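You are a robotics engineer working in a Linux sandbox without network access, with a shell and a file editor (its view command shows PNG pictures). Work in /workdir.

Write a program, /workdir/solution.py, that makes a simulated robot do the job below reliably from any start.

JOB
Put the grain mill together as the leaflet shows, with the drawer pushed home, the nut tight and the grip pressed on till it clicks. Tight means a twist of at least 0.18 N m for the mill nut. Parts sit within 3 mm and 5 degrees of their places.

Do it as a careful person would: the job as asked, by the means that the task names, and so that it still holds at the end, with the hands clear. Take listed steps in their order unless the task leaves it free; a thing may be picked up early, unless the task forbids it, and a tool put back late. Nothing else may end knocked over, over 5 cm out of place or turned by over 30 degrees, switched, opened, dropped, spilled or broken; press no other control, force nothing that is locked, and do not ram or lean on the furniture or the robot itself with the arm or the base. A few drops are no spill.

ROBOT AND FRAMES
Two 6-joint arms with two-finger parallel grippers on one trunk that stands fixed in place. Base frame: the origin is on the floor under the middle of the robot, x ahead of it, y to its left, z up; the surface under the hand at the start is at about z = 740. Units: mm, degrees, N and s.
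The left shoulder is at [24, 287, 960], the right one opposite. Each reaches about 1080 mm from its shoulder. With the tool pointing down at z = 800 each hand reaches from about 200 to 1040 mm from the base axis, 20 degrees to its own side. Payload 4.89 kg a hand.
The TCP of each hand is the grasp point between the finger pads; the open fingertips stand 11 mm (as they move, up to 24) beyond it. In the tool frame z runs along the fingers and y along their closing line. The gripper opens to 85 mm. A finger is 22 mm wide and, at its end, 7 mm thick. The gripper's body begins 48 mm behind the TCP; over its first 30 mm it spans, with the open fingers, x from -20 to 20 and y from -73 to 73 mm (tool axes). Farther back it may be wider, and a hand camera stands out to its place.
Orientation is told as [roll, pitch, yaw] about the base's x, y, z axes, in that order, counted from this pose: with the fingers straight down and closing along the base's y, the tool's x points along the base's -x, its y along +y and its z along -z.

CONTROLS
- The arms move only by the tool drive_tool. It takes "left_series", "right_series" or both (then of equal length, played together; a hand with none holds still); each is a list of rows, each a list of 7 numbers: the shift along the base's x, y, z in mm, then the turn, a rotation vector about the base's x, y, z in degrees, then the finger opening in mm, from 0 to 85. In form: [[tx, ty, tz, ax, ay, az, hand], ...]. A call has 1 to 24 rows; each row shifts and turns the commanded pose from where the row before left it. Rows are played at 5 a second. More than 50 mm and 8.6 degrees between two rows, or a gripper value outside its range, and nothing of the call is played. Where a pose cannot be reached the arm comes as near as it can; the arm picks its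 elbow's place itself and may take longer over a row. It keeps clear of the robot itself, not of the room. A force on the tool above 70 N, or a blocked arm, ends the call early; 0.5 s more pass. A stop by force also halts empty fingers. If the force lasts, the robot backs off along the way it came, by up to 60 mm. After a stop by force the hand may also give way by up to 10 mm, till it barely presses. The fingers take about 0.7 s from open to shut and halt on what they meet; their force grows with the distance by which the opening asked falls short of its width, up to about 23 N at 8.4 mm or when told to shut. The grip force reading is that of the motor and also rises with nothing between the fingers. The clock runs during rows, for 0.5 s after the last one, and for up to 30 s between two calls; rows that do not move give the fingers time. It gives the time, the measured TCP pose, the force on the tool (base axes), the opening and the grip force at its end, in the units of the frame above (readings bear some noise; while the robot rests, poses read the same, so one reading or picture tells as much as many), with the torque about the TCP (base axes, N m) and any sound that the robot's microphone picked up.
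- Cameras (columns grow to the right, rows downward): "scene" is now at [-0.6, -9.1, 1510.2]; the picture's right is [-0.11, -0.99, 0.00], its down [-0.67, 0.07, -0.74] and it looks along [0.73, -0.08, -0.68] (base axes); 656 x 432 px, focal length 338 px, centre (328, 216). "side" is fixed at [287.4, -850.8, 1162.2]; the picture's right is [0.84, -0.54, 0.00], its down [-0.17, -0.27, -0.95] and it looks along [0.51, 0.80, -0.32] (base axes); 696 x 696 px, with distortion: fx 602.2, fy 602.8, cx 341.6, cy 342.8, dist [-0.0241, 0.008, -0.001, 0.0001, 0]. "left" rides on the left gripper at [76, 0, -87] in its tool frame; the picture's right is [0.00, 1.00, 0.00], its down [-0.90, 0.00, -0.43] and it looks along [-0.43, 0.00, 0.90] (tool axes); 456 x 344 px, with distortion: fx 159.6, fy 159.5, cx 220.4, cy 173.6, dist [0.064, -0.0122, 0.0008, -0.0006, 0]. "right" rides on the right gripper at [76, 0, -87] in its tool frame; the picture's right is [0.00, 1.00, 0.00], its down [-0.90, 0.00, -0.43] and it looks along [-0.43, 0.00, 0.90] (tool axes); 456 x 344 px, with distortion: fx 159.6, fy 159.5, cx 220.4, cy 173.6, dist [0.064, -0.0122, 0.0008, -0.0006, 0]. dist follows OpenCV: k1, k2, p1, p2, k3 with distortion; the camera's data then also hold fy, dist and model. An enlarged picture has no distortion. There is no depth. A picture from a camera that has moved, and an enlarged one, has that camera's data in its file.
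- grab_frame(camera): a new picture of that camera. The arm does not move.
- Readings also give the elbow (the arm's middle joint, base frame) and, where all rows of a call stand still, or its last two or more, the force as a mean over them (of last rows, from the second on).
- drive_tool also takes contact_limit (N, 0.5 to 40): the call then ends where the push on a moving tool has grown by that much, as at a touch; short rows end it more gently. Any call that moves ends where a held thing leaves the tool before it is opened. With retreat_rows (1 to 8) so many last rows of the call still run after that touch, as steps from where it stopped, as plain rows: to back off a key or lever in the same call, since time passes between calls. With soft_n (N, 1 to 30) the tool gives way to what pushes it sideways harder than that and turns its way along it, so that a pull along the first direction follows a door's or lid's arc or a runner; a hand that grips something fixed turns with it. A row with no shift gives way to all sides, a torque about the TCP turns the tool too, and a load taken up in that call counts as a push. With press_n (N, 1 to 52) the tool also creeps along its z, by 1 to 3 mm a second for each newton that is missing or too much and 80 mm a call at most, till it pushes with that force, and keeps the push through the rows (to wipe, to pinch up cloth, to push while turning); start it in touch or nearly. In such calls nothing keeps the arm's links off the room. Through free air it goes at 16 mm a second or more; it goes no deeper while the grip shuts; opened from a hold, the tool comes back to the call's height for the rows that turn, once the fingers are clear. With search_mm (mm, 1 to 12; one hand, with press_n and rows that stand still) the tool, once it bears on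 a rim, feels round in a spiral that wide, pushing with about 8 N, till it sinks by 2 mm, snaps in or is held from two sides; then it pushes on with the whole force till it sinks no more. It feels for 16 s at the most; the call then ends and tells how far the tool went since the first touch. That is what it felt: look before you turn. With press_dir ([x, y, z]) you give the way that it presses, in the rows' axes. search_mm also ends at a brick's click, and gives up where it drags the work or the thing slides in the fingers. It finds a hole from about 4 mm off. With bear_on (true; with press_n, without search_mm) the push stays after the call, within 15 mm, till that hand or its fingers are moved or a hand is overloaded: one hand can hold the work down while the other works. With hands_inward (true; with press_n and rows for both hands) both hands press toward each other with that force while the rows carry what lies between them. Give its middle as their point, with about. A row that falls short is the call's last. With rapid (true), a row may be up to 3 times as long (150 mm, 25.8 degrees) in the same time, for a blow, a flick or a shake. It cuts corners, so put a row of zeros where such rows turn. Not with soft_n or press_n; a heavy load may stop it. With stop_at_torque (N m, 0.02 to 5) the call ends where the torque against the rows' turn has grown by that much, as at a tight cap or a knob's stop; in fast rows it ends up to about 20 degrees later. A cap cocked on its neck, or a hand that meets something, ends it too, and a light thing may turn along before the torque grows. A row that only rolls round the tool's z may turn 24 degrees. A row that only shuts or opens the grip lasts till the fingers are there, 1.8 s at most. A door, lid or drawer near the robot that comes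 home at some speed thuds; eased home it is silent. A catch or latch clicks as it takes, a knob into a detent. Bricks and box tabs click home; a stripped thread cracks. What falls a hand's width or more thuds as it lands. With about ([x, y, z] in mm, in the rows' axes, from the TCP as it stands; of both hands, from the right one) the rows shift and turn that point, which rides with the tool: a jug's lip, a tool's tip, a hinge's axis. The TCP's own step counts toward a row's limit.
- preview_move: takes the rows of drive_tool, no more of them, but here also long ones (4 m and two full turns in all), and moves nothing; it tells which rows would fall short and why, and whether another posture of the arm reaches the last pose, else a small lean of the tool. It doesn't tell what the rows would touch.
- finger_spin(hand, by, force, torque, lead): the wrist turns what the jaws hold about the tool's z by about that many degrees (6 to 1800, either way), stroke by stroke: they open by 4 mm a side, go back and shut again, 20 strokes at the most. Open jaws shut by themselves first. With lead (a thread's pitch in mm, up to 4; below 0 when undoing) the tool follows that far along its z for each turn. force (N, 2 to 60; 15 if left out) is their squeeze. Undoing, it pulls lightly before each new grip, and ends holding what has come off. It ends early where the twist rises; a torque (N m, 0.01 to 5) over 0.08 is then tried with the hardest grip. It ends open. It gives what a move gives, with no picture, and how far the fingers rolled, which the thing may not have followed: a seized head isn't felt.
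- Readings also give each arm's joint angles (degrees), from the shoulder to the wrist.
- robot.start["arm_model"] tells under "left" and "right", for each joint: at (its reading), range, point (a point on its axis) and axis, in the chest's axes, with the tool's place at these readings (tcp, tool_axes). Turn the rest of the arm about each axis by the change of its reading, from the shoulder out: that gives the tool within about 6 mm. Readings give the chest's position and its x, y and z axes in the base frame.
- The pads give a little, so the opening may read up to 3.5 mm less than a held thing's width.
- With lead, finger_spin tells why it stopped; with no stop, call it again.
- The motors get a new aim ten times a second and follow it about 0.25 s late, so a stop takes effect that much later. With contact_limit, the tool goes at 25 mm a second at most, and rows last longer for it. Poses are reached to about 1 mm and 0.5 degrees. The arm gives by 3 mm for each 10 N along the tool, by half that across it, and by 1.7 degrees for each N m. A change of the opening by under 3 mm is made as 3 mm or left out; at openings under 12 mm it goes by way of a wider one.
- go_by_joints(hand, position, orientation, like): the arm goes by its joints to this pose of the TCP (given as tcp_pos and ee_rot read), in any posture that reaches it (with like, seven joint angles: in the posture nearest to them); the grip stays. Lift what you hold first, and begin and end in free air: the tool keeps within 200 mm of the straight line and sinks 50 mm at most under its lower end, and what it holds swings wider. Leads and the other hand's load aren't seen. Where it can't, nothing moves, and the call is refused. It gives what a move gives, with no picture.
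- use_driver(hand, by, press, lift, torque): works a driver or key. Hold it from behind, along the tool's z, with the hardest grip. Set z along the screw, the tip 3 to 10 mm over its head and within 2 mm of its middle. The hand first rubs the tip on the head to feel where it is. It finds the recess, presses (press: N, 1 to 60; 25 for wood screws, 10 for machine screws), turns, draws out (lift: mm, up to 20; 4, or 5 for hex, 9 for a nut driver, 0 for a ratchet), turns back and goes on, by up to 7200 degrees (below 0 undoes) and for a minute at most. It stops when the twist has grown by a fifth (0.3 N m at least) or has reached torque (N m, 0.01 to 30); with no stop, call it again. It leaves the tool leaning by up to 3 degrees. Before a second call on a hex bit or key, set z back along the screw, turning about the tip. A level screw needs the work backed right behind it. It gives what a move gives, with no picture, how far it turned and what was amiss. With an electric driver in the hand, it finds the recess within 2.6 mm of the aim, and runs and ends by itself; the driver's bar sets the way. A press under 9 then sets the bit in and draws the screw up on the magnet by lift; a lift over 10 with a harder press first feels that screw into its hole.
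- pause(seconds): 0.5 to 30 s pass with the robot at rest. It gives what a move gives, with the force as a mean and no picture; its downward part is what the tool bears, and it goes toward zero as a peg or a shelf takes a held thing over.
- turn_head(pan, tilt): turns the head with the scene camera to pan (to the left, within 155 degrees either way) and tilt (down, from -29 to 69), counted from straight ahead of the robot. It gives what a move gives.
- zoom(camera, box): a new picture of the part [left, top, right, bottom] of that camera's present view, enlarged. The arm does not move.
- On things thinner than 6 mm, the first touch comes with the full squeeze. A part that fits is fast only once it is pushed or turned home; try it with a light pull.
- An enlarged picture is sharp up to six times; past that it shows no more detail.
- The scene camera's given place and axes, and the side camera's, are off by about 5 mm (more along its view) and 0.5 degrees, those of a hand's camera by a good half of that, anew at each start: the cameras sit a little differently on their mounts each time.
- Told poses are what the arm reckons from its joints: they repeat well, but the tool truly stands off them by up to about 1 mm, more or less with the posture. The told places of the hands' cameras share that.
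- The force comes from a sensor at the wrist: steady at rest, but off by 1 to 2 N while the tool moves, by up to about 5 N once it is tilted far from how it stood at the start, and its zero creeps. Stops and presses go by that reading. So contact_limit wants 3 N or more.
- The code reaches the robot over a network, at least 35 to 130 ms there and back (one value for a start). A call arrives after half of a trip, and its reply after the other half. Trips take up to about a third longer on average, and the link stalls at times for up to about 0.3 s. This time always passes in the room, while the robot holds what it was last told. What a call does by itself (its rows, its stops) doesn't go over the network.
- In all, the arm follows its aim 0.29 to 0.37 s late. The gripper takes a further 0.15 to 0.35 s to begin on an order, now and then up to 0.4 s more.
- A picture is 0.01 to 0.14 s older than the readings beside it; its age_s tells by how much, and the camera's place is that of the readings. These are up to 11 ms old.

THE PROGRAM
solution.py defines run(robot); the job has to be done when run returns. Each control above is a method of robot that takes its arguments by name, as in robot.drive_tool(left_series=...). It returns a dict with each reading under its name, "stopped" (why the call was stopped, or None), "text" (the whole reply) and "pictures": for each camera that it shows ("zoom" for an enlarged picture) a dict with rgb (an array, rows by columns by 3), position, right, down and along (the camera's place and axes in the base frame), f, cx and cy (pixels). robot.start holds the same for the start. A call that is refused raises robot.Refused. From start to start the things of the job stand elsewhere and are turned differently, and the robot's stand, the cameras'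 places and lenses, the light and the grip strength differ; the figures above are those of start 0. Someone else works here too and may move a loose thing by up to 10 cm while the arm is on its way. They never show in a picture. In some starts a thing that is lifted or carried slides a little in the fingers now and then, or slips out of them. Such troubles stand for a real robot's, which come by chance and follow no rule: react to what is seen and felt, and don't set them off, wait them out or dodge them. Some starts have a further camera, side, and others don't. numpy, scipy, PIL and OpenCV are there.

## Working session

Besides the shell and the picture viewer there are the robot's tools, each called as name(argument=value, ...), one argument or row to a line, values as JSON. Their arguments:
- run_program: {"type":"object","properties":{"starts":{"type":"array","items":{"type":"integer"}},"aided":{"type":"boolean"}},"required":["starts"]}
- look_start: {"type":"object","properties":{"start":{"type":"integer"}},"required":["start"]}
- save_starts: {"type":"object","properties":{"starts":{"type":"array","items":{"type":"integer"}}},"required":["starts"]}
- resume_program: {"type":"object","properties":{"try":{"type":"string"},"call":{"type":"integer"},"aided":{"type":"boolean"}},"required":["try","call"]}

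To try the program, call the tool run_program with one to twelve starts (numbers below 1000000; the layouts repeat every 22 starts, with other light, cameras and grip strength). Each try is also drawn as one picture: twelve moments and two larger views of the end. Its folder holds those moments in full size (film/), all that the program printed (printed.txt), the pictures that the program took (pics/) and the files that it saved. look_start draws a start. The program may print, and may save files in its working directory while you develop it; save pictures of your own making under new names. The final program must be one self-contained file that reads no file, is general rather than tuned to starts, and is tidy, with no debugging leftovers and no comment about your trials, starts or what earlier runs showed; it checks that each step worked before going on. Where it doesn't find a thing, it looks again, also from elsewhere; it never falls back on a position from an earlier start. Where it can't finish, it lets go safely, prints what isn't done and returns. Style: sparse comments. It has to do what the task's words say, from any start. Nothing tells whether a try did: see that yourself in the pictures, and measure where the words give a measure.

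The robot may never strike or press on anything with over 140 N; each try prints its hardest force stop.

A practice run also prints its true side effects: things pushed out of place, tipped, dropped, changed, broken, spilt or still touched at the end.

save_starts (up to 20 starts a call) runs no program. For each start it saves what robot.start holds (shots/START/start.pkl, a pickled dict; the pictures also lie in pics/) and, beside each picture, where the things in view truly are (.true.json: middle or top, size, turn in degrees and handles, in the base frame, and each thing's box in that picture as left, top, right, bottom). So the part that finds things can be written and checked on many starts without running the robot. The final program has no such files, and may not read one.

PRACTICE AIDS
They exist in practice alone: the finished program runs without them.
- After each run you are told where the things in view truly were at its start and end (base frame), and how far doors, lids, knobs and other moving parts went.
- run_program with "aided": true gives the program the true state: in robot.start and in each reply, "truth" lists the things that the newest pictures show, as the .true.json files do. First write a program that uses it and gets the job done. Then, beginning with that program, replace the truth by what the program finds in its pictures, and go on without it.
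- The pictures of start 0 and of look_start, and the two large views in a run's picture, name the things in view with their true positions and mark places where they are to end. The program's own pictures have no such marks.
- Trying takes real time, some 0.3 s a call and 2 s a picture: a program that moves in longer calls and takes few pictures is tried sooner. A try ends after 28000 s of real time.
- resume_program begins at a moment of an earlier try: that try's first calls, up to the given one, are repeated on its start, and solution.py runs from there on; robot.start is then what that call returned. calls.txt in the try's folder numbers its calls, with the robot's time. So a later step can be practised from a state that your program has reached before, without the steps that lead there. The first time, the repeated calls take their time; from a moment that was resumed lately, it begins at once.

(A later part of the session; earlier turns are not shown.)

```bash
cd /workdir && cat src/d_arm.py && cat dev/stub.py && cat build.py
```

```text
# ---------------------------------------------------------------- the robot's body

DOWN = turn('y', 180)
CAMERA = shift(76, 0, -87) @ turn('y', -25.5) @ turn('z', 90)
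JOINT_LOW = np.array([-100, -45, 14, -50, 14, -173.0])
JOINT_HIGH = np.array([100, 100, 155, 260, 166, 173.0])

# The corners of the hand that a folded wrist brings near the forearm.
HAND_CORNERS = np.array([(0, 71, -91), (0, -71, -91), (92, 0, -104), (-50, 0, -109.0)])


def fingertip(opening):
    return 11 + 0.93 * (np.sqrt(57 ** 2 - (opening / 2 - 5) ** 2) - 42.9)


def gripper_shape(opening):
    tip, gap = fingertip(opening), opening / 2
    knuckle = np.array([np.interp(opening, [0, 40, 85], v) for v in ([53, 59, 64], [-60, -73, -84])])
    s = Shape()

    def link(a, b, half, width):
        across = half * unit([a[1] - b[1], b[0] - a[0]])
        reach = half * unit(np.subtract(b, a))
        s.prism([a - reach - across, b + reach - across, b + reach + across, a - reach + across], -width, width, 'dark')

    side_on = np.array([[0, 0, 1, 0], [1, 0, 0, 0], [0, 1, 0, 0], [0, 0, 0, 1.0]])
    for half_turn in (0, 180):
        s.at(turn('z', half_turn))
        s.prism([(-11, gap), (11, gap), (11, gap + 7), (-11, gap + 7)], tip - 38, tip - 2, 'dark')
        s.box(-9, 9, gap, gap + 7, tip - 2, tip, 'dark').box(-7.5, 7.5, gap + 7, gap + 13, tip - 38, tip - 6, 'dark')
        s.at(turn('z', half_turn) @ side_on)
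        link((gap + 8, tip - 41), (gap + 24, tip - 46), 7, 14)
        link((gap + 24, tip - 46), knuckle, 7, 14)
        link((gap + 8, tip - 41), (13, -75), 6, 19.5)
    s.at(side_on).prism([(-41, -100), (41, -100), (41, -78), (15, -47), (-15, -47), (-41, -78)], -18, 18, 'dark')
    s.at(np.eye(4)).lathe([(0, -200), (39, -200), (39, -97), (0, -97)], 'dark', 16)
    s.box(-55, -32, -20, 20, -119, -80, 'dark')
    return s.at(CAMERA).box(-14, 14, -14, 14, -26, -0.5, 'dark').box(-6, 6, 14, 60, -26, -10, 'dark').done(6)


class Gripper:
    """The hand's outline at an opening, as a shape and as points on it."""
    made = {}

    def __init__(self, opening):
        self.shape = gripper_shape(opening)
        points = np.vstack([self.shape.dots, self.shape.skin])
        cell = np.where(points[:, 2:] > -25, 5.0, 11.0)
        keys = np.c_[np.floor(points / cell), cell]
        self.points = points[np.unique(keys, axis=0, return_index=True)[1]]
        self.is_finger = self.points[:, 2] > fingertip(opening) - 34

    @classmethod
    def at(cls, opening):
        opening = int(np.clip(round(opening), 0, 85))
        if opening not in cls.made:
            cls.made[opening] = cls(opening)
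        return cls.made[opening]


class Arm:
    """Kinematics of one arm, elbow up. Poses and joint sets may come in stacks."""

    def __init__(self, start, side):
        model = start['arm_model'][side]
        points, across = np.array(model['point']), np.array(model['axis'][1])
        flat = points - np.outer(points @ across, across)
        self.sign = -1.0 if side == 'left' else 1.0
        self.shoulder = points[0] + start['chest position']
        self.upper, self.fore = np.linalg.norm(flat[3] - flat[1]), np.linalg.norm(flat[4] - flat[3])
        self.wrist = abs((points[6] - points[4]) @ np.array(model['axis'][5]))
        self.offset = (points[6] - points[0]) @ across
        self.tool = abs((np.array(model['tcp']) - points[5]) @ np.array(model['axis'][6]))

    @staticmethod
    def plane(bearing):
        c, s, zero = np.cos(bearing), np.sin(bearing), np.zeros_like(bearing)
        return np.stack([c, s, zero], -1), np.stack([-s, c, zero], -1)

    def joints(self, T):
        """Joint angles for the poses; NaN where out of reach."""
        x, z = T[..., :3, 0], T[..., :3, 2]
        w = T[..., :3, 3] - self.tool * z - self.shoulder
        with np.errstate(invalid='ignore'):
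            bearing = np.arctan2(w[..., 1], w[..., 0]) - np.arcsin(self.offset / np.hypot(w[..., 0], w[..., 1]))
            u, v = self.plane(bearing)
            a = unit(np.cross(z, v))
            r, h = ((w - self.wrist * a) * u).sum(-1), (w - self.wrist * a)[..., 2]
            elbow = np.arccos((r ** 2 + h ** 2 - self.upper ** 2 - self.fore ** 2) / (2 * self.upper * self.fore))
        lift = np.arctan2(r, h) - np.arctan2(self.fore * np.sin(elbow), self.upper + self.fore * np.cos(elbow))
        pitch = lift + elbow + np.arctan2(a[..., 2], (a * u).sum(-1))
        swing = np.arccos(np.clip(self.sign * (z * v).sum(-1), -1, 1))
        roll = np.arctan2(-(np.cross(a, x) * z).sum(-1), -(a * x).sum(-1))
        return np.degrees(np.stack([self.sign * bearing, lift, elbow, pitch, swing, self.sign * roll], -1))

    def links(self, q):
        bearing, lift, elbow, pitch, swing, roll = np.moveaxis(np.radians(q), -1, 0)[..., None]
        u, v = self.plane(self.sign * bearing[..., 0])
        knee = self.shoulder + self.upper * (np.sin(lift) * u + np.cos(lift) * UP)
        end = knee + self.fore * (np.sin(lift + elbow) * u + np.cos(lift + elbow) * UP)
        a = np.cos(pitch - lift - elbow) * u + np.sin(pitch - lift - elbow) * UP
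        z = np.sin(swing) * np.cross(v, a) + self.sign * np.cos(swing) * v
        x = -np.cos(roll) * a - np.sin(self.sign * roll) * np.cross(z, a)
        return knee, end, v, a, x, z

    def pose(self, q):
        _, end, v, a, x, z = self.links(q)
        T = np.zeros(np.shape(q)[:-1] + (4, 4))
        T[..., :3, :] = np.stack([x, np.cross(z, x), z, end + self.offset * v + self.wrist * a + self.tool * z], -1)
        T[..., 3, 3] = 1
        return T

    def balls(self, q):
        """Centres of balls of radius BALL that cover the forearm and the wrist."""
        knee, end, v, a, _, z = self.links(q)
        first = end + self.offset * v
        second = first + self.wrist * a
        rods = ((knee, end, 8), (end - 25 * self.sign * v, first, 5), (first - 25 * a, second, 4),
                (second - 25 * z, second + 40 * z, 3))
        return np.stack([p + (e - p) * t for p, e, n in rods for t in np.linspace(0, 1, n)], -2)

    @staticmethod
    def slack(q):
        return np.nan_to_num(np.minimum(q - JOINT_LOW, JOINT_HIGH - q).min(-1), nan=-1.0)


BALL = 52.0


class Relief:
    """Height map of the table's things, widened by a few margins, for clearance tests."""
    CELL, ORIGIN, SIZE = 1.5, np.array([150.0, -900.0]), (800, 1200)
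    MARGINS = (2.0, 5.0, 10.0, 20.0)

    def __init__(self, things):
        height = np.full(self.SIZE, TABLE, np.float32)
        tris = np.vstack([np.empty((0, 3, 3))] + [apply(T, s.tris[s.normals @ T[2, :3] > 1e-3]) for s, T in things])
        cells = np.round((tris[..., 1::-1] - self.ORIGIN[::-1]) / self.CELL * 16).astype(np.int32)
        tops = tris[..., 2].max(1)
        for i in np.argsort(tops):
            cv2.fillConvexPoly(height, cells[i], float(tops[i]), cv2.LINE_8, 4)
        self.height = height

    @cached_property
    def wide(self):
        return [self.widened(self.height, m / self.CELL) for m in self.MARGINS]

    @cached_property
    def domes(self):
        coarse = cv2.dilate(self.height, np.ones((5, 5), np.uint8))[::4, ::4]
        return np.max([self.widened(coarse, r / (4 * self.CELL)) + np.sqrt(BALL ** 2 - max(r - 12, 0) ** 2)
                       for r in (24, 36, 48, 60)], 0)

    @staticmethod
    def widened(height, cells):
        size = 2 * max(1, round(cells)) + 1
        return cv2.dilate(height, cv2.getStructuringElement(cv2.MORPH_ELLIPSE, (size, size)))

    def cells(self, points, step=1):
        ij = np.nan_to_num((points[..., :2] - self.ORIGIN) / (self.CELL * step) + 0.5).astype(int)
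        return np.clip(ij[..., 0], 0, self.SIZE[0] // step - 1), np.clip(ij[..., 1], 0, self.SIZE[1] // step - 1)

    def under(self, points):
        return self.height[self.cells(points)]

    def room(self, points, lift=1.0):
        """The widest margin that each stack of points keeps; `lift` scales the margin asked for below them."""
        ij, room = self.cells(points), np.zeros(points.shape[:-2])
        if not points.shape[-2]:
            return room + self.MARGINS[-1]
        for margin, height in zip(self.MARGINS, self.wide):
            room = np.where((points[..., 2] - height[ij]).min(-1) >= max(lift * margin, 0.7), margin, room)
        return room

    def rise_needed(self, points):
        """How far each stack of points has to rise to pass safely; below zero where it could sink."""
        return (self.wide[2][self.cells(points)] + 16 - points[..., 2]).max(-1)

    def ball_room(self, centres):
        return (centres[..., 2] - self.domes[self.cells(centres, 4)]).min(-1)


def gap(a, b):
    """The least distance between two sets of points, for stacks of sets."""
    return np.linalg.norm(a[..., :, None, :] - b[..., None, :, :], axis=-1).min((-1, -2))


def placed(T, points):
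    return points @ np.swapaxes(T[..., :3, :3], -1, -2) + T[..., None, :3, 3]
exec(open('/workdir/dev/harness.py').read())
def run(robot):
    drive(make(robot))
import glob,re
parts=[''.join(l for l in open(f) if not l.rstrip().endswith('# DEV')).strip('\n') for f in sorted(glob.glob('/workdir/src/*.py'))]
open('/workdir/solution.py','w').write('\n\n\n'.join(parts)+'\n')
```

```bash
cd /workdir && cat src/e_hand.py src/ee_grasp.py
```

```text
# ---------------------------------------------------------------- moving and looking

class Setback(Exception):
    """A step did not go as meant; it may be tried again."""


class Hand:
    def __init__(self, cell, side):
        self.cell, self.side = cell, side
        self.arm = Arm(cell.robot.start, side)
        self.opening = min(85.0, float(self.read('grip_width')))
        self.outward = -self.arm.sign
        self.home = shift(420, 540 * self.outward, 1090) @ DOWN
        self.perch = shift(620, 300 * self.outward, 1090) @ DOWN
        self.holds, self.hold, self.held_width = None, None, 0.0
        self.blocked = []

    def read(self, name):
        return np.array(self.cell.reading[f'{self.side}_{name}'], float)

    @property
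    def pose(self):
        T = shift(*self.read('tcp_pos'))
        T[:3, :3] = Rotation.from_euler('xyz', self.read('ee_rot'), degrees=True).as_matrix()
        return T @ DOWN

    @property
    def width(self):
        return float(self.read('grip_width'))

    @property
    def parked(self):
        return distance(self.pose, self.home) < 20

    @property
    def other(self):
        return next(hand for hand in self.cell.hands if hand is not self)

    def rows(self, steps, **options):
        """Plays steps of six numbers; returns why they were cut short, or None."""
        series = [[*map(float, step), float(self.opening)] for step in steps]
        for i in range(0, len(series), 24):
            reply = self.cell.call('drive_tool', **{f'{self.side}_series': series[i:i + 24]}, **options)
            stopped = reply['stopped'] or 'out of reach' * ('out of reach' in reply['text'])
            if self.holds and self.width < (0.5 * self.held_width if 'left the tool' in str(stopped) else 0.5):
                name, self.holds = self.holds, None
                log('LOST', name, (self.pose @ self.hold)[:3, 3].round(0))  # DEV
                self.cell.lose(name, 'slipped out of the fingers', self.pose @ self.hold)
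            if stopped:
                return stopped
        return None

    def follow(self, poses, pace=45.0, **options):
        """Goes through the poses in straight pieces of at most `pace` mm a row."""
        steps, here = [], self.pose
        for T in poses:
            step = np.r_[T[:3, 3] - here[:3, 3], twist_between(here, T)]
            count = int(max(np.linalg.norm(step[:3]) / pace, np.linalg.norm(step[3:]) / min(8.3, pace / 3.5))) + 1
            steps, here = steps + [step / count] * count, T
        return self.rows(steps, **options)

    def slide(self, offset, pace=10.0, **options):
        count = int(np.linalg.norm(offset) / pace) + 1
        return self.rows([np.r_[offset, 0, 0, 0] / count] * count, **options)

    def settle(self, goal):
        """Reaches a nearby pose closely; the joints ignore very small steps, so it comes in by a larger one."""
        aside = self.arm.pose(self.arm.joints(goal) + [0.25, -0.35, -0.2, 0.25, 0.25, 0.25])
        for _ in range(3):
            stopped = self.follow([aside, aside, goal], 25)
            if stopped:
                raise Setback(stopped)
            if distance(self.pose, goal) < 0.3:
                return

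    def feel(self, offset, limit, pace=1.0):
        """Slides until something resists; returns whether it did."""
        stopped = self.slide(offset, pace, contact_limit=limit)
        log('feel', np.round(offset, 1), stopped and stopped[:17], self.pose[:3, 3].round(1), self.read('force'), self.width)  # DEV
        return bool(stopped)

    def sink(self, level, limit=4.0):
        """Goes down to a level, or until it bears twice at one height; returns how far above the level it is."""
        caught = np.inf
        for _ in range(25):
            left = self.pose[2, 3] - level
            quick = left > 16 and caught > left + 4
            if not self.feel(UP * -(left - 10 if quick else min(left, 16)), 8 if quick else limit, 4 if quick else 1):
                if not quick and left <= 16:
                    break
                continue
            left = self.pose[2, 3] - level
            if caught - left < 1:
                break
            caught = left
            self.slide(UP * 2.5)
        return self.pose[2, 3] - level

    def set_fingers(self, opening):
        self.opening = float(np.clip(opening, 0, 85))
        self.rows([np.zeros(6)])

    def withdraw(self, opening, back=45.0):
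        self.set_fingers(opening)
        self.slide(self.pose[:3, 2] * -back, 15)

    def reaches(self, poses, relief, slack=0.0):
        """Which poses the arm can take with its links clear of the table's things and of the robot itself."""
        q, give = self.arm.joints(poses), min(slack, 0)
        balls, other = np.nan_to_num(self.arm.balls(q)), self.other.arm
        apart = gap(balls[..., 7::2, :], other.balls(other.joints(self.other.home))[7::2]) > 2 * BALL + 40
        apart &= gap(balls[..., 7::2, :], other.shoulder[None]) > 275 + 5 * give
        apart &= gap(balls[..., 6:8, :], placed(poses, HAND_CORNERS)) > 73 + give
        apart &= (np.hypot(balls[..., 7:, 0], balls[..., 7:, 1]) > 300 + 20 * give).all(-1)
        for blocked in self.blocked:
            apart &= np.abs(q - blocked).max(-1) > 6 + give
        return (self.arm.slack(q) > slack) & (relief.ball_room(balls) > 8) & apart

    def strain(self, poses, relief, openings):
        """How awkward each pose is, with the fingers at these openings; infinite where it can't be taken."""
        cramped = np.maximum(14 - self.arm.slack(self.arm.joints(poses)), 0) / 7
        cost = np.where(self.reaches(poses, relief, 1), cramped, np.inf)
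        able = np.flatnonzero(np.isfinite(cost))
        room = np.full(len(able), 20.0)
        for gripper in map(Gripper.at, openings):
            room = np.minimum(room, relief.room(placed(poses[able], gripper.points[gripper.is_finger]), 0))
            room = np.minimum(room, relief.room(placed(poses[able], gripper.points[~gripper.is_finger]), 0.5))
        cost[able] += np.interp(room, [0, 2, 5, 10, 20], [1e9, 3, 1.2, 0.4, 0])
        return np.where(cost < 1e8, cost, np.inf)

    def sweep(self, start, end, pace):
        """Poses along the straight way in joint space, one row apart."""
        start, end = self.arm.joints(start), self.arm.joints(end)
        T = self.arm.pose(np.linspace(start, end, 25))
        moved = np.linalg.norm(np.diff(T[:, :3, 3], axis=0), axis=1)
        turned = np.array([np.linalg.norm(twist_between(a, b)) for a, b in zip(T, T[1:])])
        effort = np.r_[0, np.cumsum(np.maximum(moved / pace, turned / min(8.3, pace / 3.5)) + 1e-6)] * 1.04
        share = np.interp(np.linspace(0, effort[-1], int(effort[-1]) + 2), effort, np.linspace(0, 1, 25))
        return self.arm.pose(start + share[1:, None] * (end - start))

    def body(self):
        """Points on the hand and on what it holds, in the tool's frame."""
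        points = Gripper.at(self.width).points
        return np.vstack([points, apply(self.hold, SHAPES[self.holds].cloud)]) if self.holds else points

    def route(self, goal, relief, pace):
        """A clear way to the goal: out of the clutter, across, and in again."""
        points = self.body()

        def clear(poses, margin):
            return self.reaches(poses, relief, -3).all() and relief.room(placed(poses, points)).min() >= margin

        def exits(T):
            inward = unit((self.arm.shoulder - T[:3, 3]) * [1, 1, 0])
            least = min(relief.room(apply(T, points)), 5)
            for rise, slant in [(0, 0), *itertools.product((25, 50, 90, 140, 200, 270), (0, 0.4, 1.0, -0.7))]:
                way = np.array([shift(*(UP + slant * inward) * h) @ T for h in np.linspace(0, rise, rise // 20 + 1)])
                if clear(way[-1:], 10) and (rise == 0 or clear(way[1:], least)):
                    yield rise * (1 + abs(slant)), way[-1]

        pairs = sorted(itertools.product(exits(self.pose), exits(goal)), key=lambda pair: pair[0][0] + pair[1][0])
        for margin, via in itertools.product((20, 10), ([], [self.perch])):
            for (_, first), (_, last) in pairs[:60]:
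                stops = [first, *via, last]
                way = np.concatenate([self.sweep(a, b, pace) for a, b in zip(stops, stops[1:])])
                if clear(way, 10) and (len(way) < 4 or clear(way[1:-2], margin)):
                    return [first, first, *way, last, goal]
        raise Setback('no clear way for the arm')

    def low_route(self, goal, relief):
        """A way that keeps a load just above what it passes and well over the table; None if there is none."""
        start, points, least, best = self.pose, self.body(), np.inf, None
        straight = np.array([start, *self.sweep(start, goal, 11)])
        bow = np.outer(np.sin(np.linspace(0, np.pi, len(straight))), np.cross(UP, (goal - start)[:3, 3]))
        for bend in (0, -0.15, 0.15, -0.3, 0.3, -0.5, 0.5):
            way = straight.copy()
            way[:, :3, 3] += bend * bow
            way[1:-1, 2, 3] = min(start[2, 3], goal[2, 3])
            way[:, 2, 3] += np.maximum(relief.rise_needed(placed(way, points)), 0)
            able = [self.reaches(shift(z=rise) @ way, relief, -3) for rise in range(0, 200, 20)]
            way[:, 2, 3] += 20 * np.argmax(able, 0)
            ramps = 30 * np.maximum(np.abs(np.subtract.outer(range(len(way)), range(len(way)))) - 2, 0)
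            way[:, 2, 3] = (grey_closing(way[:, 2, 3], 9) - ramps).max(1)
            overhang = np.maximum(self.cell.front + 110 - (way @ self.hold)[:, 0, 3], 0)
            cost = (way[:, 2, 3] - TABLE + 3 * overhang).sum() * (1 + 2 * bend ** 2)
            if cost < least and self.reaches(way, relief, -3).all():
                least, best = cost, [way[0], *way[:-1:2], way[-1], way[-1], goal]
        return best

    def travel(self, goal):
        """Goes to a goal by a clear way; if the arm doesn't get through, it backs out and shuns that goal."""
        if not self.other.parked and goal is not self.home:
            self.other.travel(self.other.home)
        pace, relief, start = 30.0 if self.holds else 45.0, self.cell.relief(), self.pose
        way = self.holds and self.low_route(goal, relief) or self.route(goal, relief, pace)
        stopped = self.follow(way, pace)
        if stopped or distance(self.pose, goal) > 8:
            log('BLOCKED', stopped, self.arm.joints(self.pose).round(), self.arm.joints(goal).round(), self.read('force'))  # DEV
            if goal is not self.home:
                self.blocked.append(self.arm.joints(goal))
                passed = np.argmin([np.linalg.norm(T - self.pose) for T in way])
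                self.follow([*way[:passed][::-1], start], pace)
            raise Setback('the arm did not get through')

    def park(self):
        """Frees the fingers, rises out of the clutter and goes home."""
        if self.opening < 3:
            self.withdraw(self.width + 14)
        if not self.parked:
            self.slide(UP * max(960 - self.pose[2, 3], 0), 20)
            try:
                self.travel(self.home)
            except Setback:
                self.slide(UP * max(1060 - self.pose[2, 3], 0), 20)
                self.cell.call('go_by_joints', hand=self.side, position=self.home[:3, 3].tolist(),
                               orientation=[0, 0, 0], like=np.insert(self.arm.joints(self.home), 2, 0).tolist())

    def view(self, box):
        reply = self.cell.robot.zoom(camera=self.side, box=[float(b) for b in box])
        return View(reply['pictures']['zoom'], self.side, self.cell.mounts, self.blockers(self.pose))

    def blockers(self, pose):
        load = [(SHAPES[self.holds], pose @ self.hold)] if self.holds else []
        return [(Gripper.at(self.width).shape, pose)] + load

    def sees(self, pose, points, things, slack=8.0):
        """Which of the points the camera would see from a pose."""
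        eye = pose @ CAMERA
        q = apply(inverse(eye), points)
        return (np.abs(q[:, :2]) < q[:, 2:] * [1.1, 0.85]).all(1) & ~hidden(eye, q, things + self.blockers(pose), slack)

    def view_of(self, points, border=12.0):
        """A list with an enlarged picture of the points; empty if they are out of sight."""
        lens = self.cell.robot.start['pictures'][self.side]
        size = np.array(lens['rgb'].shape[1::-1], float)
        q = apply(inverse(self.pose @ CAMERA @ self.cell.mounts[self.side]), points)
        q = q[q[:, 2] > 15]
        if not len(q):
            return []
        xy = q[:, :2] / q[:, 2:]
        r2 = np.minimum((xy ** 2).sum(1, keepdims=True), 3.0)
        k1, k2 = lens.get('dist', (0, 0))[:2]
        uv = [lens['cx'], lens['cy']] + lens['f'] * xy * (1 + k1 * r2 + k2 * r2 ** 2)
        low, high = np.clip(uv.min(0), 0, size), np.clip(uv.max(0), 0, size)
        if (high - low).min() <= 0:
            return []
        half = size * np.clip((((high - low) / 2 + border * lens['f'] / np.median(q[:, 2])) / size).max(), 1 / 12, 0.5)
        middle = np.clip((low + high) / 2, half, size - half)
        return [self.view([*np.maximum(middle - half, 0), *np.minimum(middle + half, size)])]

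    def tiles(self):
        height, width = self.cell.robot.start['pictures'][self.side]['rgb'].shape[:2]
        return [self.view([x * width, y * height, (x + 0.35) * width, (y + 0.35) * height])
                for y in (0.02, 0.32) for x in (0.16, 0.46)]
# ---------------------------------------------------------------- grasps

Grasp = namedtuple('Grasp', 'frame settled width opening cost')


def pinches(sites, width, gap, leans, depths, sides=(0,), cost=0.0, best_lean=0, per_lean=1 / 15, offsets=(0,)):
    """Grasps that close along each site's y: leaning about that line, tipped across it, and with the fingertips
    some depth beyond the site and some way beside it. A tipped grasp settles into the square one as it closes."""
    for site, lean, side, depth, offset in itertools.product(sites, leans, sides, depths, offsets):
        tool = turn('y', lean) @ DOWN @ shift(offset, 0, depth - fingertip(width))
        yield Grasp(site @ turn('x', side) @ tool, site @ tool, width, min(85, width + gap),
                    cost + abs(abs(lean) - best_lean) * per_lean + abs(side) / 3 + (max(depths) - depth) / 6)


def around(site, step=20):
    return [turn('z', a) @ site for a in range(0, 360, step)]


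def both_ways(site):
    return [site, site @ turn('z', 180)]


TIPPED = (0, -6, 6, -12, 12)
GRASPS = {
    'drawer': [*pinches([T for x in (-23, 23) for T in both_ways(shift(x, -3.8, 33))], 7.6, 18, (0,), (9,), TIPPED),
               *pinches(both_ways(shift(0, -3.8, 46)), 7.6, 18, (0, -12, 12, -24, 24, -36, 36), (7.3,), TIPPED, 4)],
    'bed stone': [*pinches(around(turn('z', 15) @ shift(z=16), 30), 58, 20, (-40, 43), (8,), best_lean=43),
                  *pinches(around(shift(z=16), 30), 58, 20, (-40, 43), (8,), cost=1.5, best_lean=43)],
    'runner': [*pinches(around(shift(z=58)), 23.6, 24, (0, -12, 12, -24, 24, -36, 36), (18,))],
    'hopper': [*pinches([T for site in both_ways(shift(0, 51, 87)) for T in around(site)], 4.5, 20,
                        (0, -10, 10, -20, 20), (7, 10))],
    'crank': [grasp for spin, width, cost in ((26, 31, 0), (-26, 31, 0), (0, 33.5, 2))
              for grasp in pinches(both_ways(shift(z=4) @ turn('z', spin)), width, 18, range(-30, 31, 10),
                                   (1, 3, 6, 9, 11), range(-15, 16, 5), cost)],
    'washer': [*pinches(around(shift(z=1.9), 15), 25.6, 16, (0, -10, 10), (5.5, 8.5)),
               *pinches(around(shift(z=1.9), 15), 25.6, 12, (0, -10, 10), (-1.5, 0.5), (0, -8, 8, -16, 16), cost=3)],
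    'nut': [*pinches(around(shift(z=10.6)), 30, 18, (0,), (3, 5, 7, 9))],
    'grip': [*pinches(both_ways(shift(z=29)), 30, 18, [a for b in range(30, 100, 8) for a in (b, -b)], (6, 9, 12),
                      best_lean=50)]}
PIN_GRASPS = [*pinches(both_ways(shift(CRANK_THROW, 0, 22)), 7.2, 24, (0, -15, 15, -30, 30), (6,))]
SHAFT_GRASPS = [*pinches(around(shift(z=112), 10), 7.8, 34, (-42, 42), (12,), best_lean=42)]


def spare(sites, width, gap, least, most, depths):
    leans = [sign * lean for lean in range(least, most + 1, 10) for sign in (1, -1)]
    return [*pinches(sites, width, gap, leans, depths, cost=1, per_lean=0)]


def endwise(length, depths):
    """Grasps that close along a round part's axis."""
    sites = [T for site in both_ways(np.eye(4)) for T in around(shift(z=length / 2) @ turn('x', 90) @ site, 10)]
    return [*pinches(sites, length, 14, (0,), depths, (0, -12, 12), cost=4)]


# Grasps that only serve to set a part aside or to turn it over.
SPARE_GRASPS = {
    'drawer': spare([T for x in (-55, 55) for T in both_ways(shift(x, -3.8, 22))], 7.6, 18, 180, 180, (12,))
    + spare([T for x in (-39.7, 39.7) for T in both_ways(shift(x, 45, 36) @ turn('z', 90))], 4.8, 20, 0, 50, (9,)),
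    'bed stone': spare(around(shift(z=6)) + around(shift(z=14)), 58, 16, 0, 180, (7,)) + endwise(20, (-12,)),
    'runner': spare(around(shift(z=50)), 23.6, 20, 40, 100, (10,)),
    'hopper': spare(around(shift(z=24)), 76.2, 9, 70, 180, (9,)),
    'crank': spare(both_ways(shift(z=4)), 33.2, 14, 120, 180, (4, 8))
    + [grasp for x in (32, 46, 60) for leans in (range(-40, 41, 10), range(140, 221, 10))
       for grasp in pinches(both_ways(shift(x, 0, 4)), 24 - x / 11, 14, leans, (1, 3, 8), cost=x / 3, per_lean=0)],
    'washer': spare(around(shift(z=1.9)), 25.6, 14, 40, 140, (6,)) + endwise(3.8, (-3,))
    + [*pinches(around(shift(z=1.9), 15), 25.6, 10, (-35, -22, 22, 35), (-1, 0), cost=5, offsets=(-7, 7))],
    'nut': spare(around(shift(z=7)) + around(shift(z=11)), 30, 14, 10, 180, (3, 7)) + endwise(16, (2,)),
    'grip': spare(around(shift(z=29)), 30, 14, 20, 160, (3, 8)) + endwise(41.5, (3, 6))}


@lru_cache(None)
def all_grasps(name):
    """Every grasp of a part, and for tight corners variations of them: off centre, with the fingers barely open."""
    usual, rng, tight = GRASPS[name] + SPARE_GRASPS[name], np.random.default_rng(0), []
    for k in rng.integers(len(usual), size=4000):
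        g, (spin, x, z, lean) = usual[k], rng.uniform((-10, -6, -2, -5), (10, 6, 1, 5))
        spin, off = turn('z', spin * (name in ROUND)), shift(x, 0, z) @ turn('y', lean)
        opening = min(g.opening, g.width + 8)
        tight.append(Grasp(spin @ g.frame @ off, spin @ g.settled @ off, g.width, opening, g.cost + 8))
    return usual + tight
```

```bash
cd /workdir && cat src/g_work.py
```

```text
# ---------------------------------------------------------------- taking and placing

SEEN = 0.45
FURROWS_SHOW = 0.09


class Way:
    """Where a part is to go: the grasps that may be used, the poses in which it may end, the offset from which it
    comes in, and how far above the end the fingers may stop."""

    def __init__(self, grasps, ends, back, short=0.0):
        self.grasps, self.ends, self.back, self.short = grasps, ends, back, short

    def choices(self, hold, width):
        return self.ends, np.zeros(len(self.ends))


class WayAside(Way):
    """To one of some open spots, as near the right way up as the grasp allows; the part topples the rest."""

    def __init__(self, name, spots):
        super().__init__(all_grasps(name), None, UP * 40)
        self.name = name
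        self.spots = np.array([shift(*spot) @ turn('z', a) for spot in spots for a in range(0, 360, 20)])

    def choices(self, hold, width):
        shape, usual, ends, costs = SHAPES[self.name], ATTITUDES[self.name][0], [], []
        for T in [usual] + [turn('y', lean) @ DOWN @ hold for lean in range(-90, 91, 10)]:
            T = resting(shape, shift(*-apply(T, shape.middle)) @ T)
            drop = max(3 - apply(T @ inverse(hold), Gripper.at(width).points)[:, 2].min(), 0)
            if drop < 25:
                ends += list(self.spots @ shift(z=drop) @ T)
                costs += [askew(self.name, T) / 8 + drop / 4] * len(self.spots)
        return np.array(ends), np.array(costs)


def askew(name, pose):
    """By how many degrees a part is off its usual tilt."""
    off = abs(angle_between(pose[:3, 2], UP) - angle_between(ATTITUDES[name][0][:3, 2], UP))
    return min(off, 180 - off) if name == 'washer' else off


def best_fit(shape, starts, *arguments):
    return max((fit(shape, T, *arguments) for T in starts), key=lambda result: result[1])


def squared(name, pose):
    """A lying round part's pose, turned about its axis so that its y is level."""
    lying = name in (*ROUND, 'runner') and abs(pose[2, 2]) < 0.9
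    return pose @ turn('z', heading(-pose[2, :3])) if lying else pose


def flipped(pose):
    """A stone's pose with its faces swapped."""
    return pose @ shift(z=20) @ turn('x', 180)


def calmed(name, pose):
    """The nearest pose in which the part could rest on a level floor."""
    up = max((pose[:3, :3] @ attitude[2, :3] for attitude in ATTITUDES[name]), key=lambda v: v[2])
    righting = unit(np.cross(up, UP)) * angle_between(up, UP)
    return nudged(pose, np.r_[0, 0, 0, righting], apply(pose, SHAPES[name].middle))


class Worker(Cell):
    """Plans, takes and carries."""

    def place_costs(self, hand, hold, width, way, relief, leeway=0.0):
        ends, cost = way.choices(hold, width)
        tools = shift(*leeway * unit(way.back)) @ ends @ inverse(hold)
        cost[~hand.reaches(tools @ shift(z=-45), relief)] = np.inf
        for offset, openings in ((UP * way.short, [width, width + 8]), (way.back, [width])):
            able = np.isfinite(cost)
            cost[able] += hand.strain(shift(*offset) @ tools[able], relief, openings)
        return cost

    def pick_costs(self, hand, grasps, pose, relief):
        at = pose @ np.array([g.frame for g in grasps])
        turned = 3 - np.einsum('nij,ij->n', at[:, :3, :3], hand.pose[:3, :3])
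        cost = np.array([g.cost for g in grasps]) + np.where(at[:, 2, 2] < -0.3, turned / 10, np.inf)
        for width, opening in {(g.width, g.opening) for g in grasps}:
            sized = np.array([(g.width, g.opening) == (width, opening) for g in grasps])
            for poses in (at, at @ shift(z=-20), at @ shift(z=-45), shift(z=25) @ at):
                shut = poses is at
                able = np.flatnonzero(np.isfinite(cost) & sized)
                cost[able] += hand.strain(poses[able], relief, [opening] + [width] * shut) * (1 if shut else 0.2)
        return cost

    def plan(self, name, way, hands=None, without=None):
        """The hand and grasp that take the part most easily from where it is to the end of the way, if any do."""
        relief, least, best = self.relief(name, without), np.inf, (None, None)
        any_spin = isinstance(way, WayAside) and name in (*ROUND, 'runner')
        for hand in hands or self.hands:
            picks, known = self.pick_costs(hand, way.grasps, self.poses[name], relief) + 0.3 * hand.parked, {}
            for k in np.argsort(picks):
                if picks[k] >= least or len(known) == 80:
                    break
                grasp, hold = way.grasps[k], inverse(way.grasps[k].settled)
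                kind = tuple(hold[:3, 2:].round(2).flat) if any_spin else k
                if kind not in known:
                    known[kind] = self.place_costs(hand, hold, grasp.width, way, relief).min()
                if picks[k] + known[kind] < least:
                    least, best = picks[k] + known[kind], (hand, grasp)
        log('plan', name, type(way).__name__, round(least, 1), best[0] and best[0].side, best[1] and ((self.poses[name] @ best[1].frame)[:3, 2].round(2), inverse(best[1].frame)[:3, 3].round(0), round(best[1].cost, 1)))  # DEV
        return best

    def stances(self, hand, poses, points, things):
        """Those of the poses that are clear, with how well each shows the points."""
        relief, poses, points = self.relief(), np.array(poses), points[::max(1, len(points) // 40)]
        clear = hand.reaches(poses, relief, 1) & (relief.room(placed(poses, hand.body())) >= 10)
        return [(hand.sees(T, points, things).mean(), T) for T in poses[clear]]

    def upper_half(self, name):
        points = apply(self.poses[name], SHAPES[name].cloud)
        return points[np.argsort(-points[:, 2])[:len(points) // 2]]

    def aside(self, hand, name, near):
        """A list with the place beside and above `near` that shows a part best; empty if none is clear."""
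        offsets = [offset + UP * rise for offset in ring(75, 8) for rise in (25, 70)] + [-near[:3, 2] * 60]
        poses = [shift(*offset) @ near for offset in offsets]
        stances = self.stances(hand, poses, self.upper_half(name), self.things(name))
        return [T for _, T in sorted(stances, key=lambda r: distance(r[1], hand.pose) / 2000 - r[0])[:1]]

    def inspect(self, name):
        """Looks at a part from above, from two sides, to learn how it lies."""
        points = self.upper_half(name)
        top = np.r_[points[:, :2].mean(0), points[:, 2].max()]
        poses = [shift(*top + UP * rise) @ turn('z', a) @ DOWN @ shift(10)
                 for a in range(0, 360, 30) for rise in (55, 110, 170)]
        for hand in sorted(self.hands, key=lambda hand: distance(hand.perch, self.poses[name])):
            stances = [(sight - T[2, 3] / 400, T) for sight, T in self.stances(hand, poses, points, self.things(name))]
            pairs = [(a + b, A, B) for (a, A), (b, B) in itertools.combinations(stances, 2)
                     if 80 < np.linalg.norm(twist_between(A, B)) < 130]
            if pairs:
                hand.set_fingers(85)
                self.study(hand, name, best_of(pairs)[1:])
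                break
        self.unsure.discard(name)

    def has_tube(self, name):
        """Whether the runner's tube shows on a stone, seen at a slant from two sides."""
        pose, others = self.poses[name], self.things('runner', 'bed stone')
        pose = flipped(pose) if pose[2, 2] < -0.7 else pose
        points, stances = apply(pose, SHAPES['runner'].cloud), []
        hand = min(self.hands, key=lambda hand: distance(hand.perch, pose))
        for offset in ring(250, 12):
            poses = [shift(*(pose[:3, 3] + offset)[:2], 1075) @ turn('z', a) @ shift(76) @ DOWN
                     for a in range(-120, 121, 30)]
            stances += [(sight - abs(heading(-T[:3, 0])) / 900, T)
                        for sight, T in self.stances(hand, poses, points, others)]
        views = []
        for T in best_of((a + b - distance(A, B) / 3000, A, B) for (a, A), (b, B) in itertools.combinations(stances, 2)
                         if distance(A, B) > 250)[1:]:
            hand.travel(T)
            views += hand.view_of(points, 25)
        pose = fit(SHAPES['runner'], pose, views, (4, 4, 3, 3, 3, 10), (4, 3, 2, 1.2), others)[0]
        share = best_fit(TUBE, [pose @ turn('z', a) for a in (0, 20, 40)], views, (1.5, 1.5, 1.5, 1, 1, 10),
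                         (2, 1.2, 0.8), others)[1]
        log('tube', name, round(share, 2), err('runner', pose)); snap('tube', views, [(SHAPES['runner'], pose)])  # DEV
        return share > SEEN

    def take_stock(self, shots, names):
        """The stones look alike from above; they change names if each one belies its own."""
        super().take_stock(shots, names)
        stones = [name for name in ('runner', 'bed stone') if name in self.poses]
        if 'bed stone' in names and 'bed stone' in self.poses: self.has_tube('bed stone')  # DEV
        if 'bed stone' in names and all(self.has_tube(name) != (name == 'runner') for name in stones):
            for name, pose in [(name, self.poses.pop(name)) for name in stones]:
                self.poses['bed stone' if name == 'runner' else 'runner'] = flipped(pose) if pose[2, 2] < -0.7 else pose
            self.unsure |= {'runner', 'bed stone'}

    def refit(self, name, views):
        """Fits a loose part to close views, from more starts if one does not settle it."""
        shape, pose, others = SHAPES[name], self.poses[name], self.things(name)
        middle = apply(pose, shape.middle)
        sight = unit(sum(unit(middle - view.pose[:3, 3]) for view in views))

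        def best(starts, tilt):
            fits = [fit(shape, T, views, (4, 4, 3, tilt, tilt, 5 if len(turns_for(name, T, 180)) > 1 else 0.01),
                        (3, 2, 1.2, 0.7, 0.5), others) for T in starts]
            found, share = max(fits, key=lambda result: result[1])
            return squared(name, found), share

        starts = [pose @ turn('z', a) for a in ((0, 20, 40) if name == 'runner' else (0,))]
        if name == 'nut' or (name in self.unsure and name in ROUND):
            lies = [turn('z', a) @ T @ shift(*-shape.middle) for T in ATTITUDES[name] for a in turns_for(name, T, 30)]
            floor = apply(pose, shape.cloud)[:, 2].min()
            starts += [shift(*middle[:2], floor) @ resting(shape, T) for T in lies]
        found, share = best(starts, 4)
        if share < 0.65:
            found, share = best([found] + [shift(*d) @ pose for d in (-9 * sight, 9 * sight, *ring(5, 4))], 4)
        calm, calm_share = best([calmed(name, found)], 0.01)
        log('refit', name, round(share, 2), round(calm_share, 2), round(angle_between(found[:3, 2], UP), 1))  # DEV
        if calm_share > share - 0.05:
            found, share = calm, calm_share
        if name == 'bed stone':
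            found = self.furrowed(found, views)
        return self.supported(name, found, sight), share

    @staticmethod
    def furrowed(pose, views):
        """Of the bed stone's pose and its flipped twin, the one that has the furrows where they show."""
        twins = [pose, flipped(pose)]
        _, k, view = best_of((unit(view.pose[:3, 3] - pose[:3, 3]) @ T[:3, 2], k, view)
                             for k, T in enumerate(twins) for view in views)
        log('furrows', k, round(furrows_aligned(twins[k], [view])[1], 3))  # DEV
        return squared('bed stone', twins[k if furrows_aligned(twins[k], [view])[1] > FURROWS_SHOW else 1 - k])

    def study(self, hand, name, stances, views=()):
        """Looks at a loose part from each stance and corrects its pose; returns all the views."""
        shape, views, found = SHAPES[name], list(views), self.poses[name]
        for T in stances:
            hand.travel(T)
            latest = hand.view_of(apply(self.poses[name], shape.cloud), 25 if name in self.unsure else 12)
            views += latest
            found, share = self.refit(name, views) if latest else (found, 0.0)
            still = fit(shape, found, latest, (1, 1, 1, 0.01, 0.01, 0.01), (1.5, 0.8), self.things(name))[1]
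            log('study', name, round(share, 2), round(still, 2), 'moved', (apply(found, shape.middle) - apply(self.poses[name], shape.middle)).round(1), 'tilt', round(angle_between(found[:3, 2], UP), 1), err(name, found))  # DEV
            snap('study_' + name, views, [(shape, found)])  # DEV
            if min(share, still) < SEEN:
                self.lose(name, 'is not where it was', self.poses[name])
        self.poses[name] = found
        return views

    def find_slot(self, hand, views):
        """Turns the bed stone's pose so that its x runs along the slot; returns whether a mouth of it showed."""
        name = 'bed stone'
        pose, others, relief = furrows_aligned(self.poses[name], views)[0], self.things(name), self.relief()
        mouths = np.array([pose @ turn('z', a) @ shift(29.1, 0, 3) for a in range(0, 360, 30)])
        places = ((-38, 0, 0, 75), (-25, 20, 0, 75), (-25, 0, 70, 75), (-25, 0, -70, 75), (0, -30, 120, 70),
                  (0, -30, -120, 70), (-38, 0, 0, 150), (-20, 0, 110, 130), (-20, 0, -110, 130))
        stances = np.array([shift(*pose[:3, 3]) @ turn('z', a) @ turn('y', lean) @ DOWN @ shift(x, y, -back)
                            for a in range(0, 360, 20) for lean, x, y, back in places])
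        stances = stances[hand.reaches(stances, relief, 3) & (relief.room(placed(stances, hand.body())) >= 10)]
        shows = np.zeros((len(stances), 6))
        for k, T in enumerate(stances):
            facing = np.einsum('ij,ij->i', unit(apply(T, CAMERA[:3, 3]) - mouths[:, :3, 3]), mouths[:, :3, 0])
            shows[k] = (facing * hand.sees(T, mouths[:, :3, 3], others, 1)).reshape(2, 6).max(0)
        dark, shown = np.zeros(6), np.zeros(6)
        for _ in range(4):
            gain = np.maximum(np.minimum(shows, 0.6) - shown, 0).sum(1)
            if gain.max(initial=0) < 0.1:
                break
            k = np.argmax(gain - np.array([np.linalg.norm(twist_between(T, hand.pose)) for T in stances]) / 400)
            hand.travel(stances[k])
            for view in hand.view_of(apply(pose, SHAPES[name].cloud), 4):
                near = fit(SHAPES[name], pose, [view], (1, 1, 1, 0.01, 0.01, 0.01), (1.2, 0.7, 0.4), others)[0]
                seen, facing = notch_evidence(near, view, others)
                dark = np.where(facing > shown, seen, dark)
                log('notch', seen, facing, shows[k])  # DEV
                snap('notch', [view], [(SHAPES[name], near)])  # DEV
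            shown = np.maximum(shown, shows[k])
            if dark.max() > 0.28:
                break
        self.poses[name] = pose @ turn('z', 30 * np.argmax(dark))
        log('slot', dark, err(name, self.poses[name]))  # DEV
        return np.diff(np.sort(dark))[-1] > (0.15 if shown.min() < 0.4 else 0.06)

    def close_on(self, hand, name, grasp):
        """Moves in and shuts the fingers; returns where the intended grasp lies in the tool's frame."""
        at, gripper = self.poses[name] @ grasp.frame, Gripper.at(grasp.width)
        tips = apply(at, gripper.points[gripper.is_finger])
        # A grasp close to the floor takes its height from a touch.
        deeper = UP * (-5 if (tips[:, 2] - self.relief(name).under(tips)).min() < 2.5 else 0)
        hand.settle(at @ shift(z=-32))
        if hand.feel(at[:3, 2] * 26, 5, 4) or hand.feel(at[:3, 3] + deeper - hand.pose[:3, 3], 4, 1.2):
            if (inverse(at) @ hand.pose)[2, 3] < -3:
                hand.slide(at[:3, 2] * -45)
                raise Setback(f'the fingers met something on the way to the {name}')
            hand.slide(UP * 1.2)
        hand.set_fingers(0)
        log('closed', name, hand.width, hand.read('grip_force'), hand.read('force'), (hand.pose[:3, 3] - at[:3, 3]).round(1))  # DEV
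        if not -4.5 < hand.width - grasp.width < 3:
            hand.withdraw(grasp.opening)
            raise Setback(f'the fingers did not close on the {name}')
        return inverse(hand.pose) @ at

    def line_up(self, hand, name, way, views):
        """Brings the open hand before a part, looking again after each large move; returns the grasp, if any."""
        for _ in range(3):
            grasp = self.plan(name, way, [hand])[1]
            if grasp is None:
                break
            if abs(hand.opening - grasp.opening) > 1:
                hand.set_fingers(grasp.opening)
            before = self.poses[name] @ grasp.frame @ shift(z=-45)
            if not alike(before, hand.pose, 12, 25):
                views = self.study(hand, name, [before], views)
            if alike(before, self.poses[name] @ grasp.frame @ shift(z=-45), 6, 6):
                return grasp
        return None

    def take(self, name, way, slot=False):
        """Takes a part up in a grasp that suits the way; returns the hand, or None if there is no such grasp."""
        if name in self.unsure:
            self.inspect(name)
        hand, grasp = self.plan(name, way)
        if hand is None or (slot and askew(name, self.poses[name]) > 20):
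            return None
        hand.set_fingers(grasp.opening)
        before = self.poses[name] @ grasp.frame @ shift(z=-45)
        views = self.study(hand, name, [*self.aside(hand, name, before), before])
        if slot and not self.find_slot(hand, views):
            return None
        grasp = self.line_up(hand, name, way, views)
        if grasp is None:
            return None
        try:
            miss = self.close_on(hand, name, grasp)
        except Setback:
            self.unsure.add(name)
            if self.on_mill(name):
                self.lose(name, 'was not between the fingers', self.poses[name])
            raise
        hand.holds, hand.held_width = name, hand.width
        hand.hold = shift(miss[0, 3], 0, miss[2, 3]) @ inverse(grasp.settled)
        self.lost.pop(name, None)
        pose, mill = self.poses.pop(name), self.poses['housing']
        threaded = np.hypot(*(pose - mill)[:2, 3]) < 6
        hand.slide(UP * (mill[2, 3] + SHAFT_TOP + 15 - pose[2, 3] if threaded else 25), 5)
        log('lifted', hand.width, hand.read('force'), hand.read('moment'))  # DEV
        self.check_load(hand)
        return hand

    def check_load(self, hand):
        """Measures how the part sits in the fingers."""
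        shape, tool = SHAPES[hand.holds], hand.pose
        expected = tool @ hand.hold
        views = hand.view_of(apply(expected, shape.cloud), 12)
        arguments = views, (1.5, 0.7, 1.5, 2, 4, 2), (2, 1.2, 0.7, 0.4), self.things(), tool[:3, :3]
        pose, share = fit(shape, expected, *arguments)
        for spins in ((0,), (-26, -13, 13, 26) * (hand.holds == 'crank')):
            if share < 0.7:
                slides = itertools.product((-5, 0, 5), (-4, 0, 4, 9), (-10, 0, 10), spins)
                starts = [tool @ shift(x, 0, z) @ turn('y', a) @ hand.hold @ turn('z', b) for x, z, a, b in slides]
                pose, share = best_fit(shape, [pose] + starts, *arguments)
        if hand.holds in ROUND:
            pose = pose @ turn('z', -twist_between(np.eye(4), inverse(expected) @ pose)[2])
        if hand.holds == 'bed stone':
            aligned, contrast = furrows_aligned(pose, views)
            pose = aligned if contrast > FURROWS_SHOW else pose
        log('load', hand.holds, round(share, 2), (apply(inverse(tool) @ pose, shape.middle) - apply(hand.hold, shape.middle)).round(2), twist_between(hand.hold, inverse(tool) @ pose).round(1), err(hand.holds, pose))  # DEV
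        snap('load_' + hand.holds, views, [(shape, pose)])  # DEV
        if share < SEEN:
            raise Setback(f'the {hand.holds} has shifted in the fingers')
        hand.hold = inverse(tool) @ pose

    def best_end(self, hand, way):
        """The index of the way's end that suits the held part best."""
        cost = self.place_costs(hand, hand.hold, hand.held_width, way, self.relief(), 3.0)
        ends = way.choices(hand.hold, hand.held_width)[0]
        roll = hand.arm.joints(ends @ inverse(hand.hold))[:, 5] - hand.arm.joints(hand.pose)[5]
        cost += np.nan_to_num(np.abs(roll)) / 200
        if np.isinf(cost.min()):
            raise Setback(f'the {hand.holds} cannot be placed from this grasp')
        return np.argmin(cost)

    def let_go(self, hand, gap=14):
        name, hand.holds = hand.holds, None
        self.poses[name] = hand.pose @ hand.hold
        hand.withdraw(hand.held_width + gap)

    def way_aside(self, name):
        """To the roomiest spot on each side of the table's near part."""
        taken = cKDTree(np.argwhere(self.relief(name).height[::4, ::4] > TABLE + 1) * 4 * Relief.CELL + Relief.ORIGIN)
        best = []
        for hand in self.hands:
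            spots = np.array([(max(self.front + 170, 480) + x, y * hand.outward)
                              for x in range(0, 200, 20) for y in range(40, 460, 20)])
            room = np.minimum(taken.query(spots)[0] - SHAPES[name].radius, 90)
            remote = np.linalg.norm(spots - (600, 260 * hand.outward), axis=1)
            best.append((*spots[np.argmax(room - remote / 10)], TABLE))
        return WayAside(name, best)

    def put_down(self, hand):
        """Lowers the held part onto an open spot by touch."""
        name, way = hand.holds, self.way_aside(hand.holds)
        end = way.choices(hand.hold, hand.held_width)[0][self.best_end(hand, way)]
        goal = end @ inverse(hand.hold)
        hand.travel(shift(*way.back) @ goal)
        hand.sink(goal[2, 3] - 15)
        self.let_go(hand)
        log('put down', name, self.poses[name][:3, 3], 'askew', round(askew(name, end)), 'tool', goal[:3, 2], (hand.pose @ shift(z=45) - goal)[:3, 3].round(1))  # DEV
        if askew(name, end) > 8:
            self.unsure.add(name)

    def set_aside(self, name):
        """Moves a part to an open spot and rights it, or else moves a loose part that hems it in."""
        self.require(name)
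        loose = [other for other in PARTS if other in self.poses and other not in self.fitted]
        for other in sorted(loose, key=lambda other: distance(self.poses[other], self.poses[name]))[:4]:
            if other == name or self.plan(name, self.way_aside(name), without=other)[0]:
                hand = self.take(other, self.way_aside(other))
                if hand:
                    self.put_down(hand)
                    return self.survey() if other in self.unsure else None
        self.lose(name, 'cannot be reached', self.poses[name])
```

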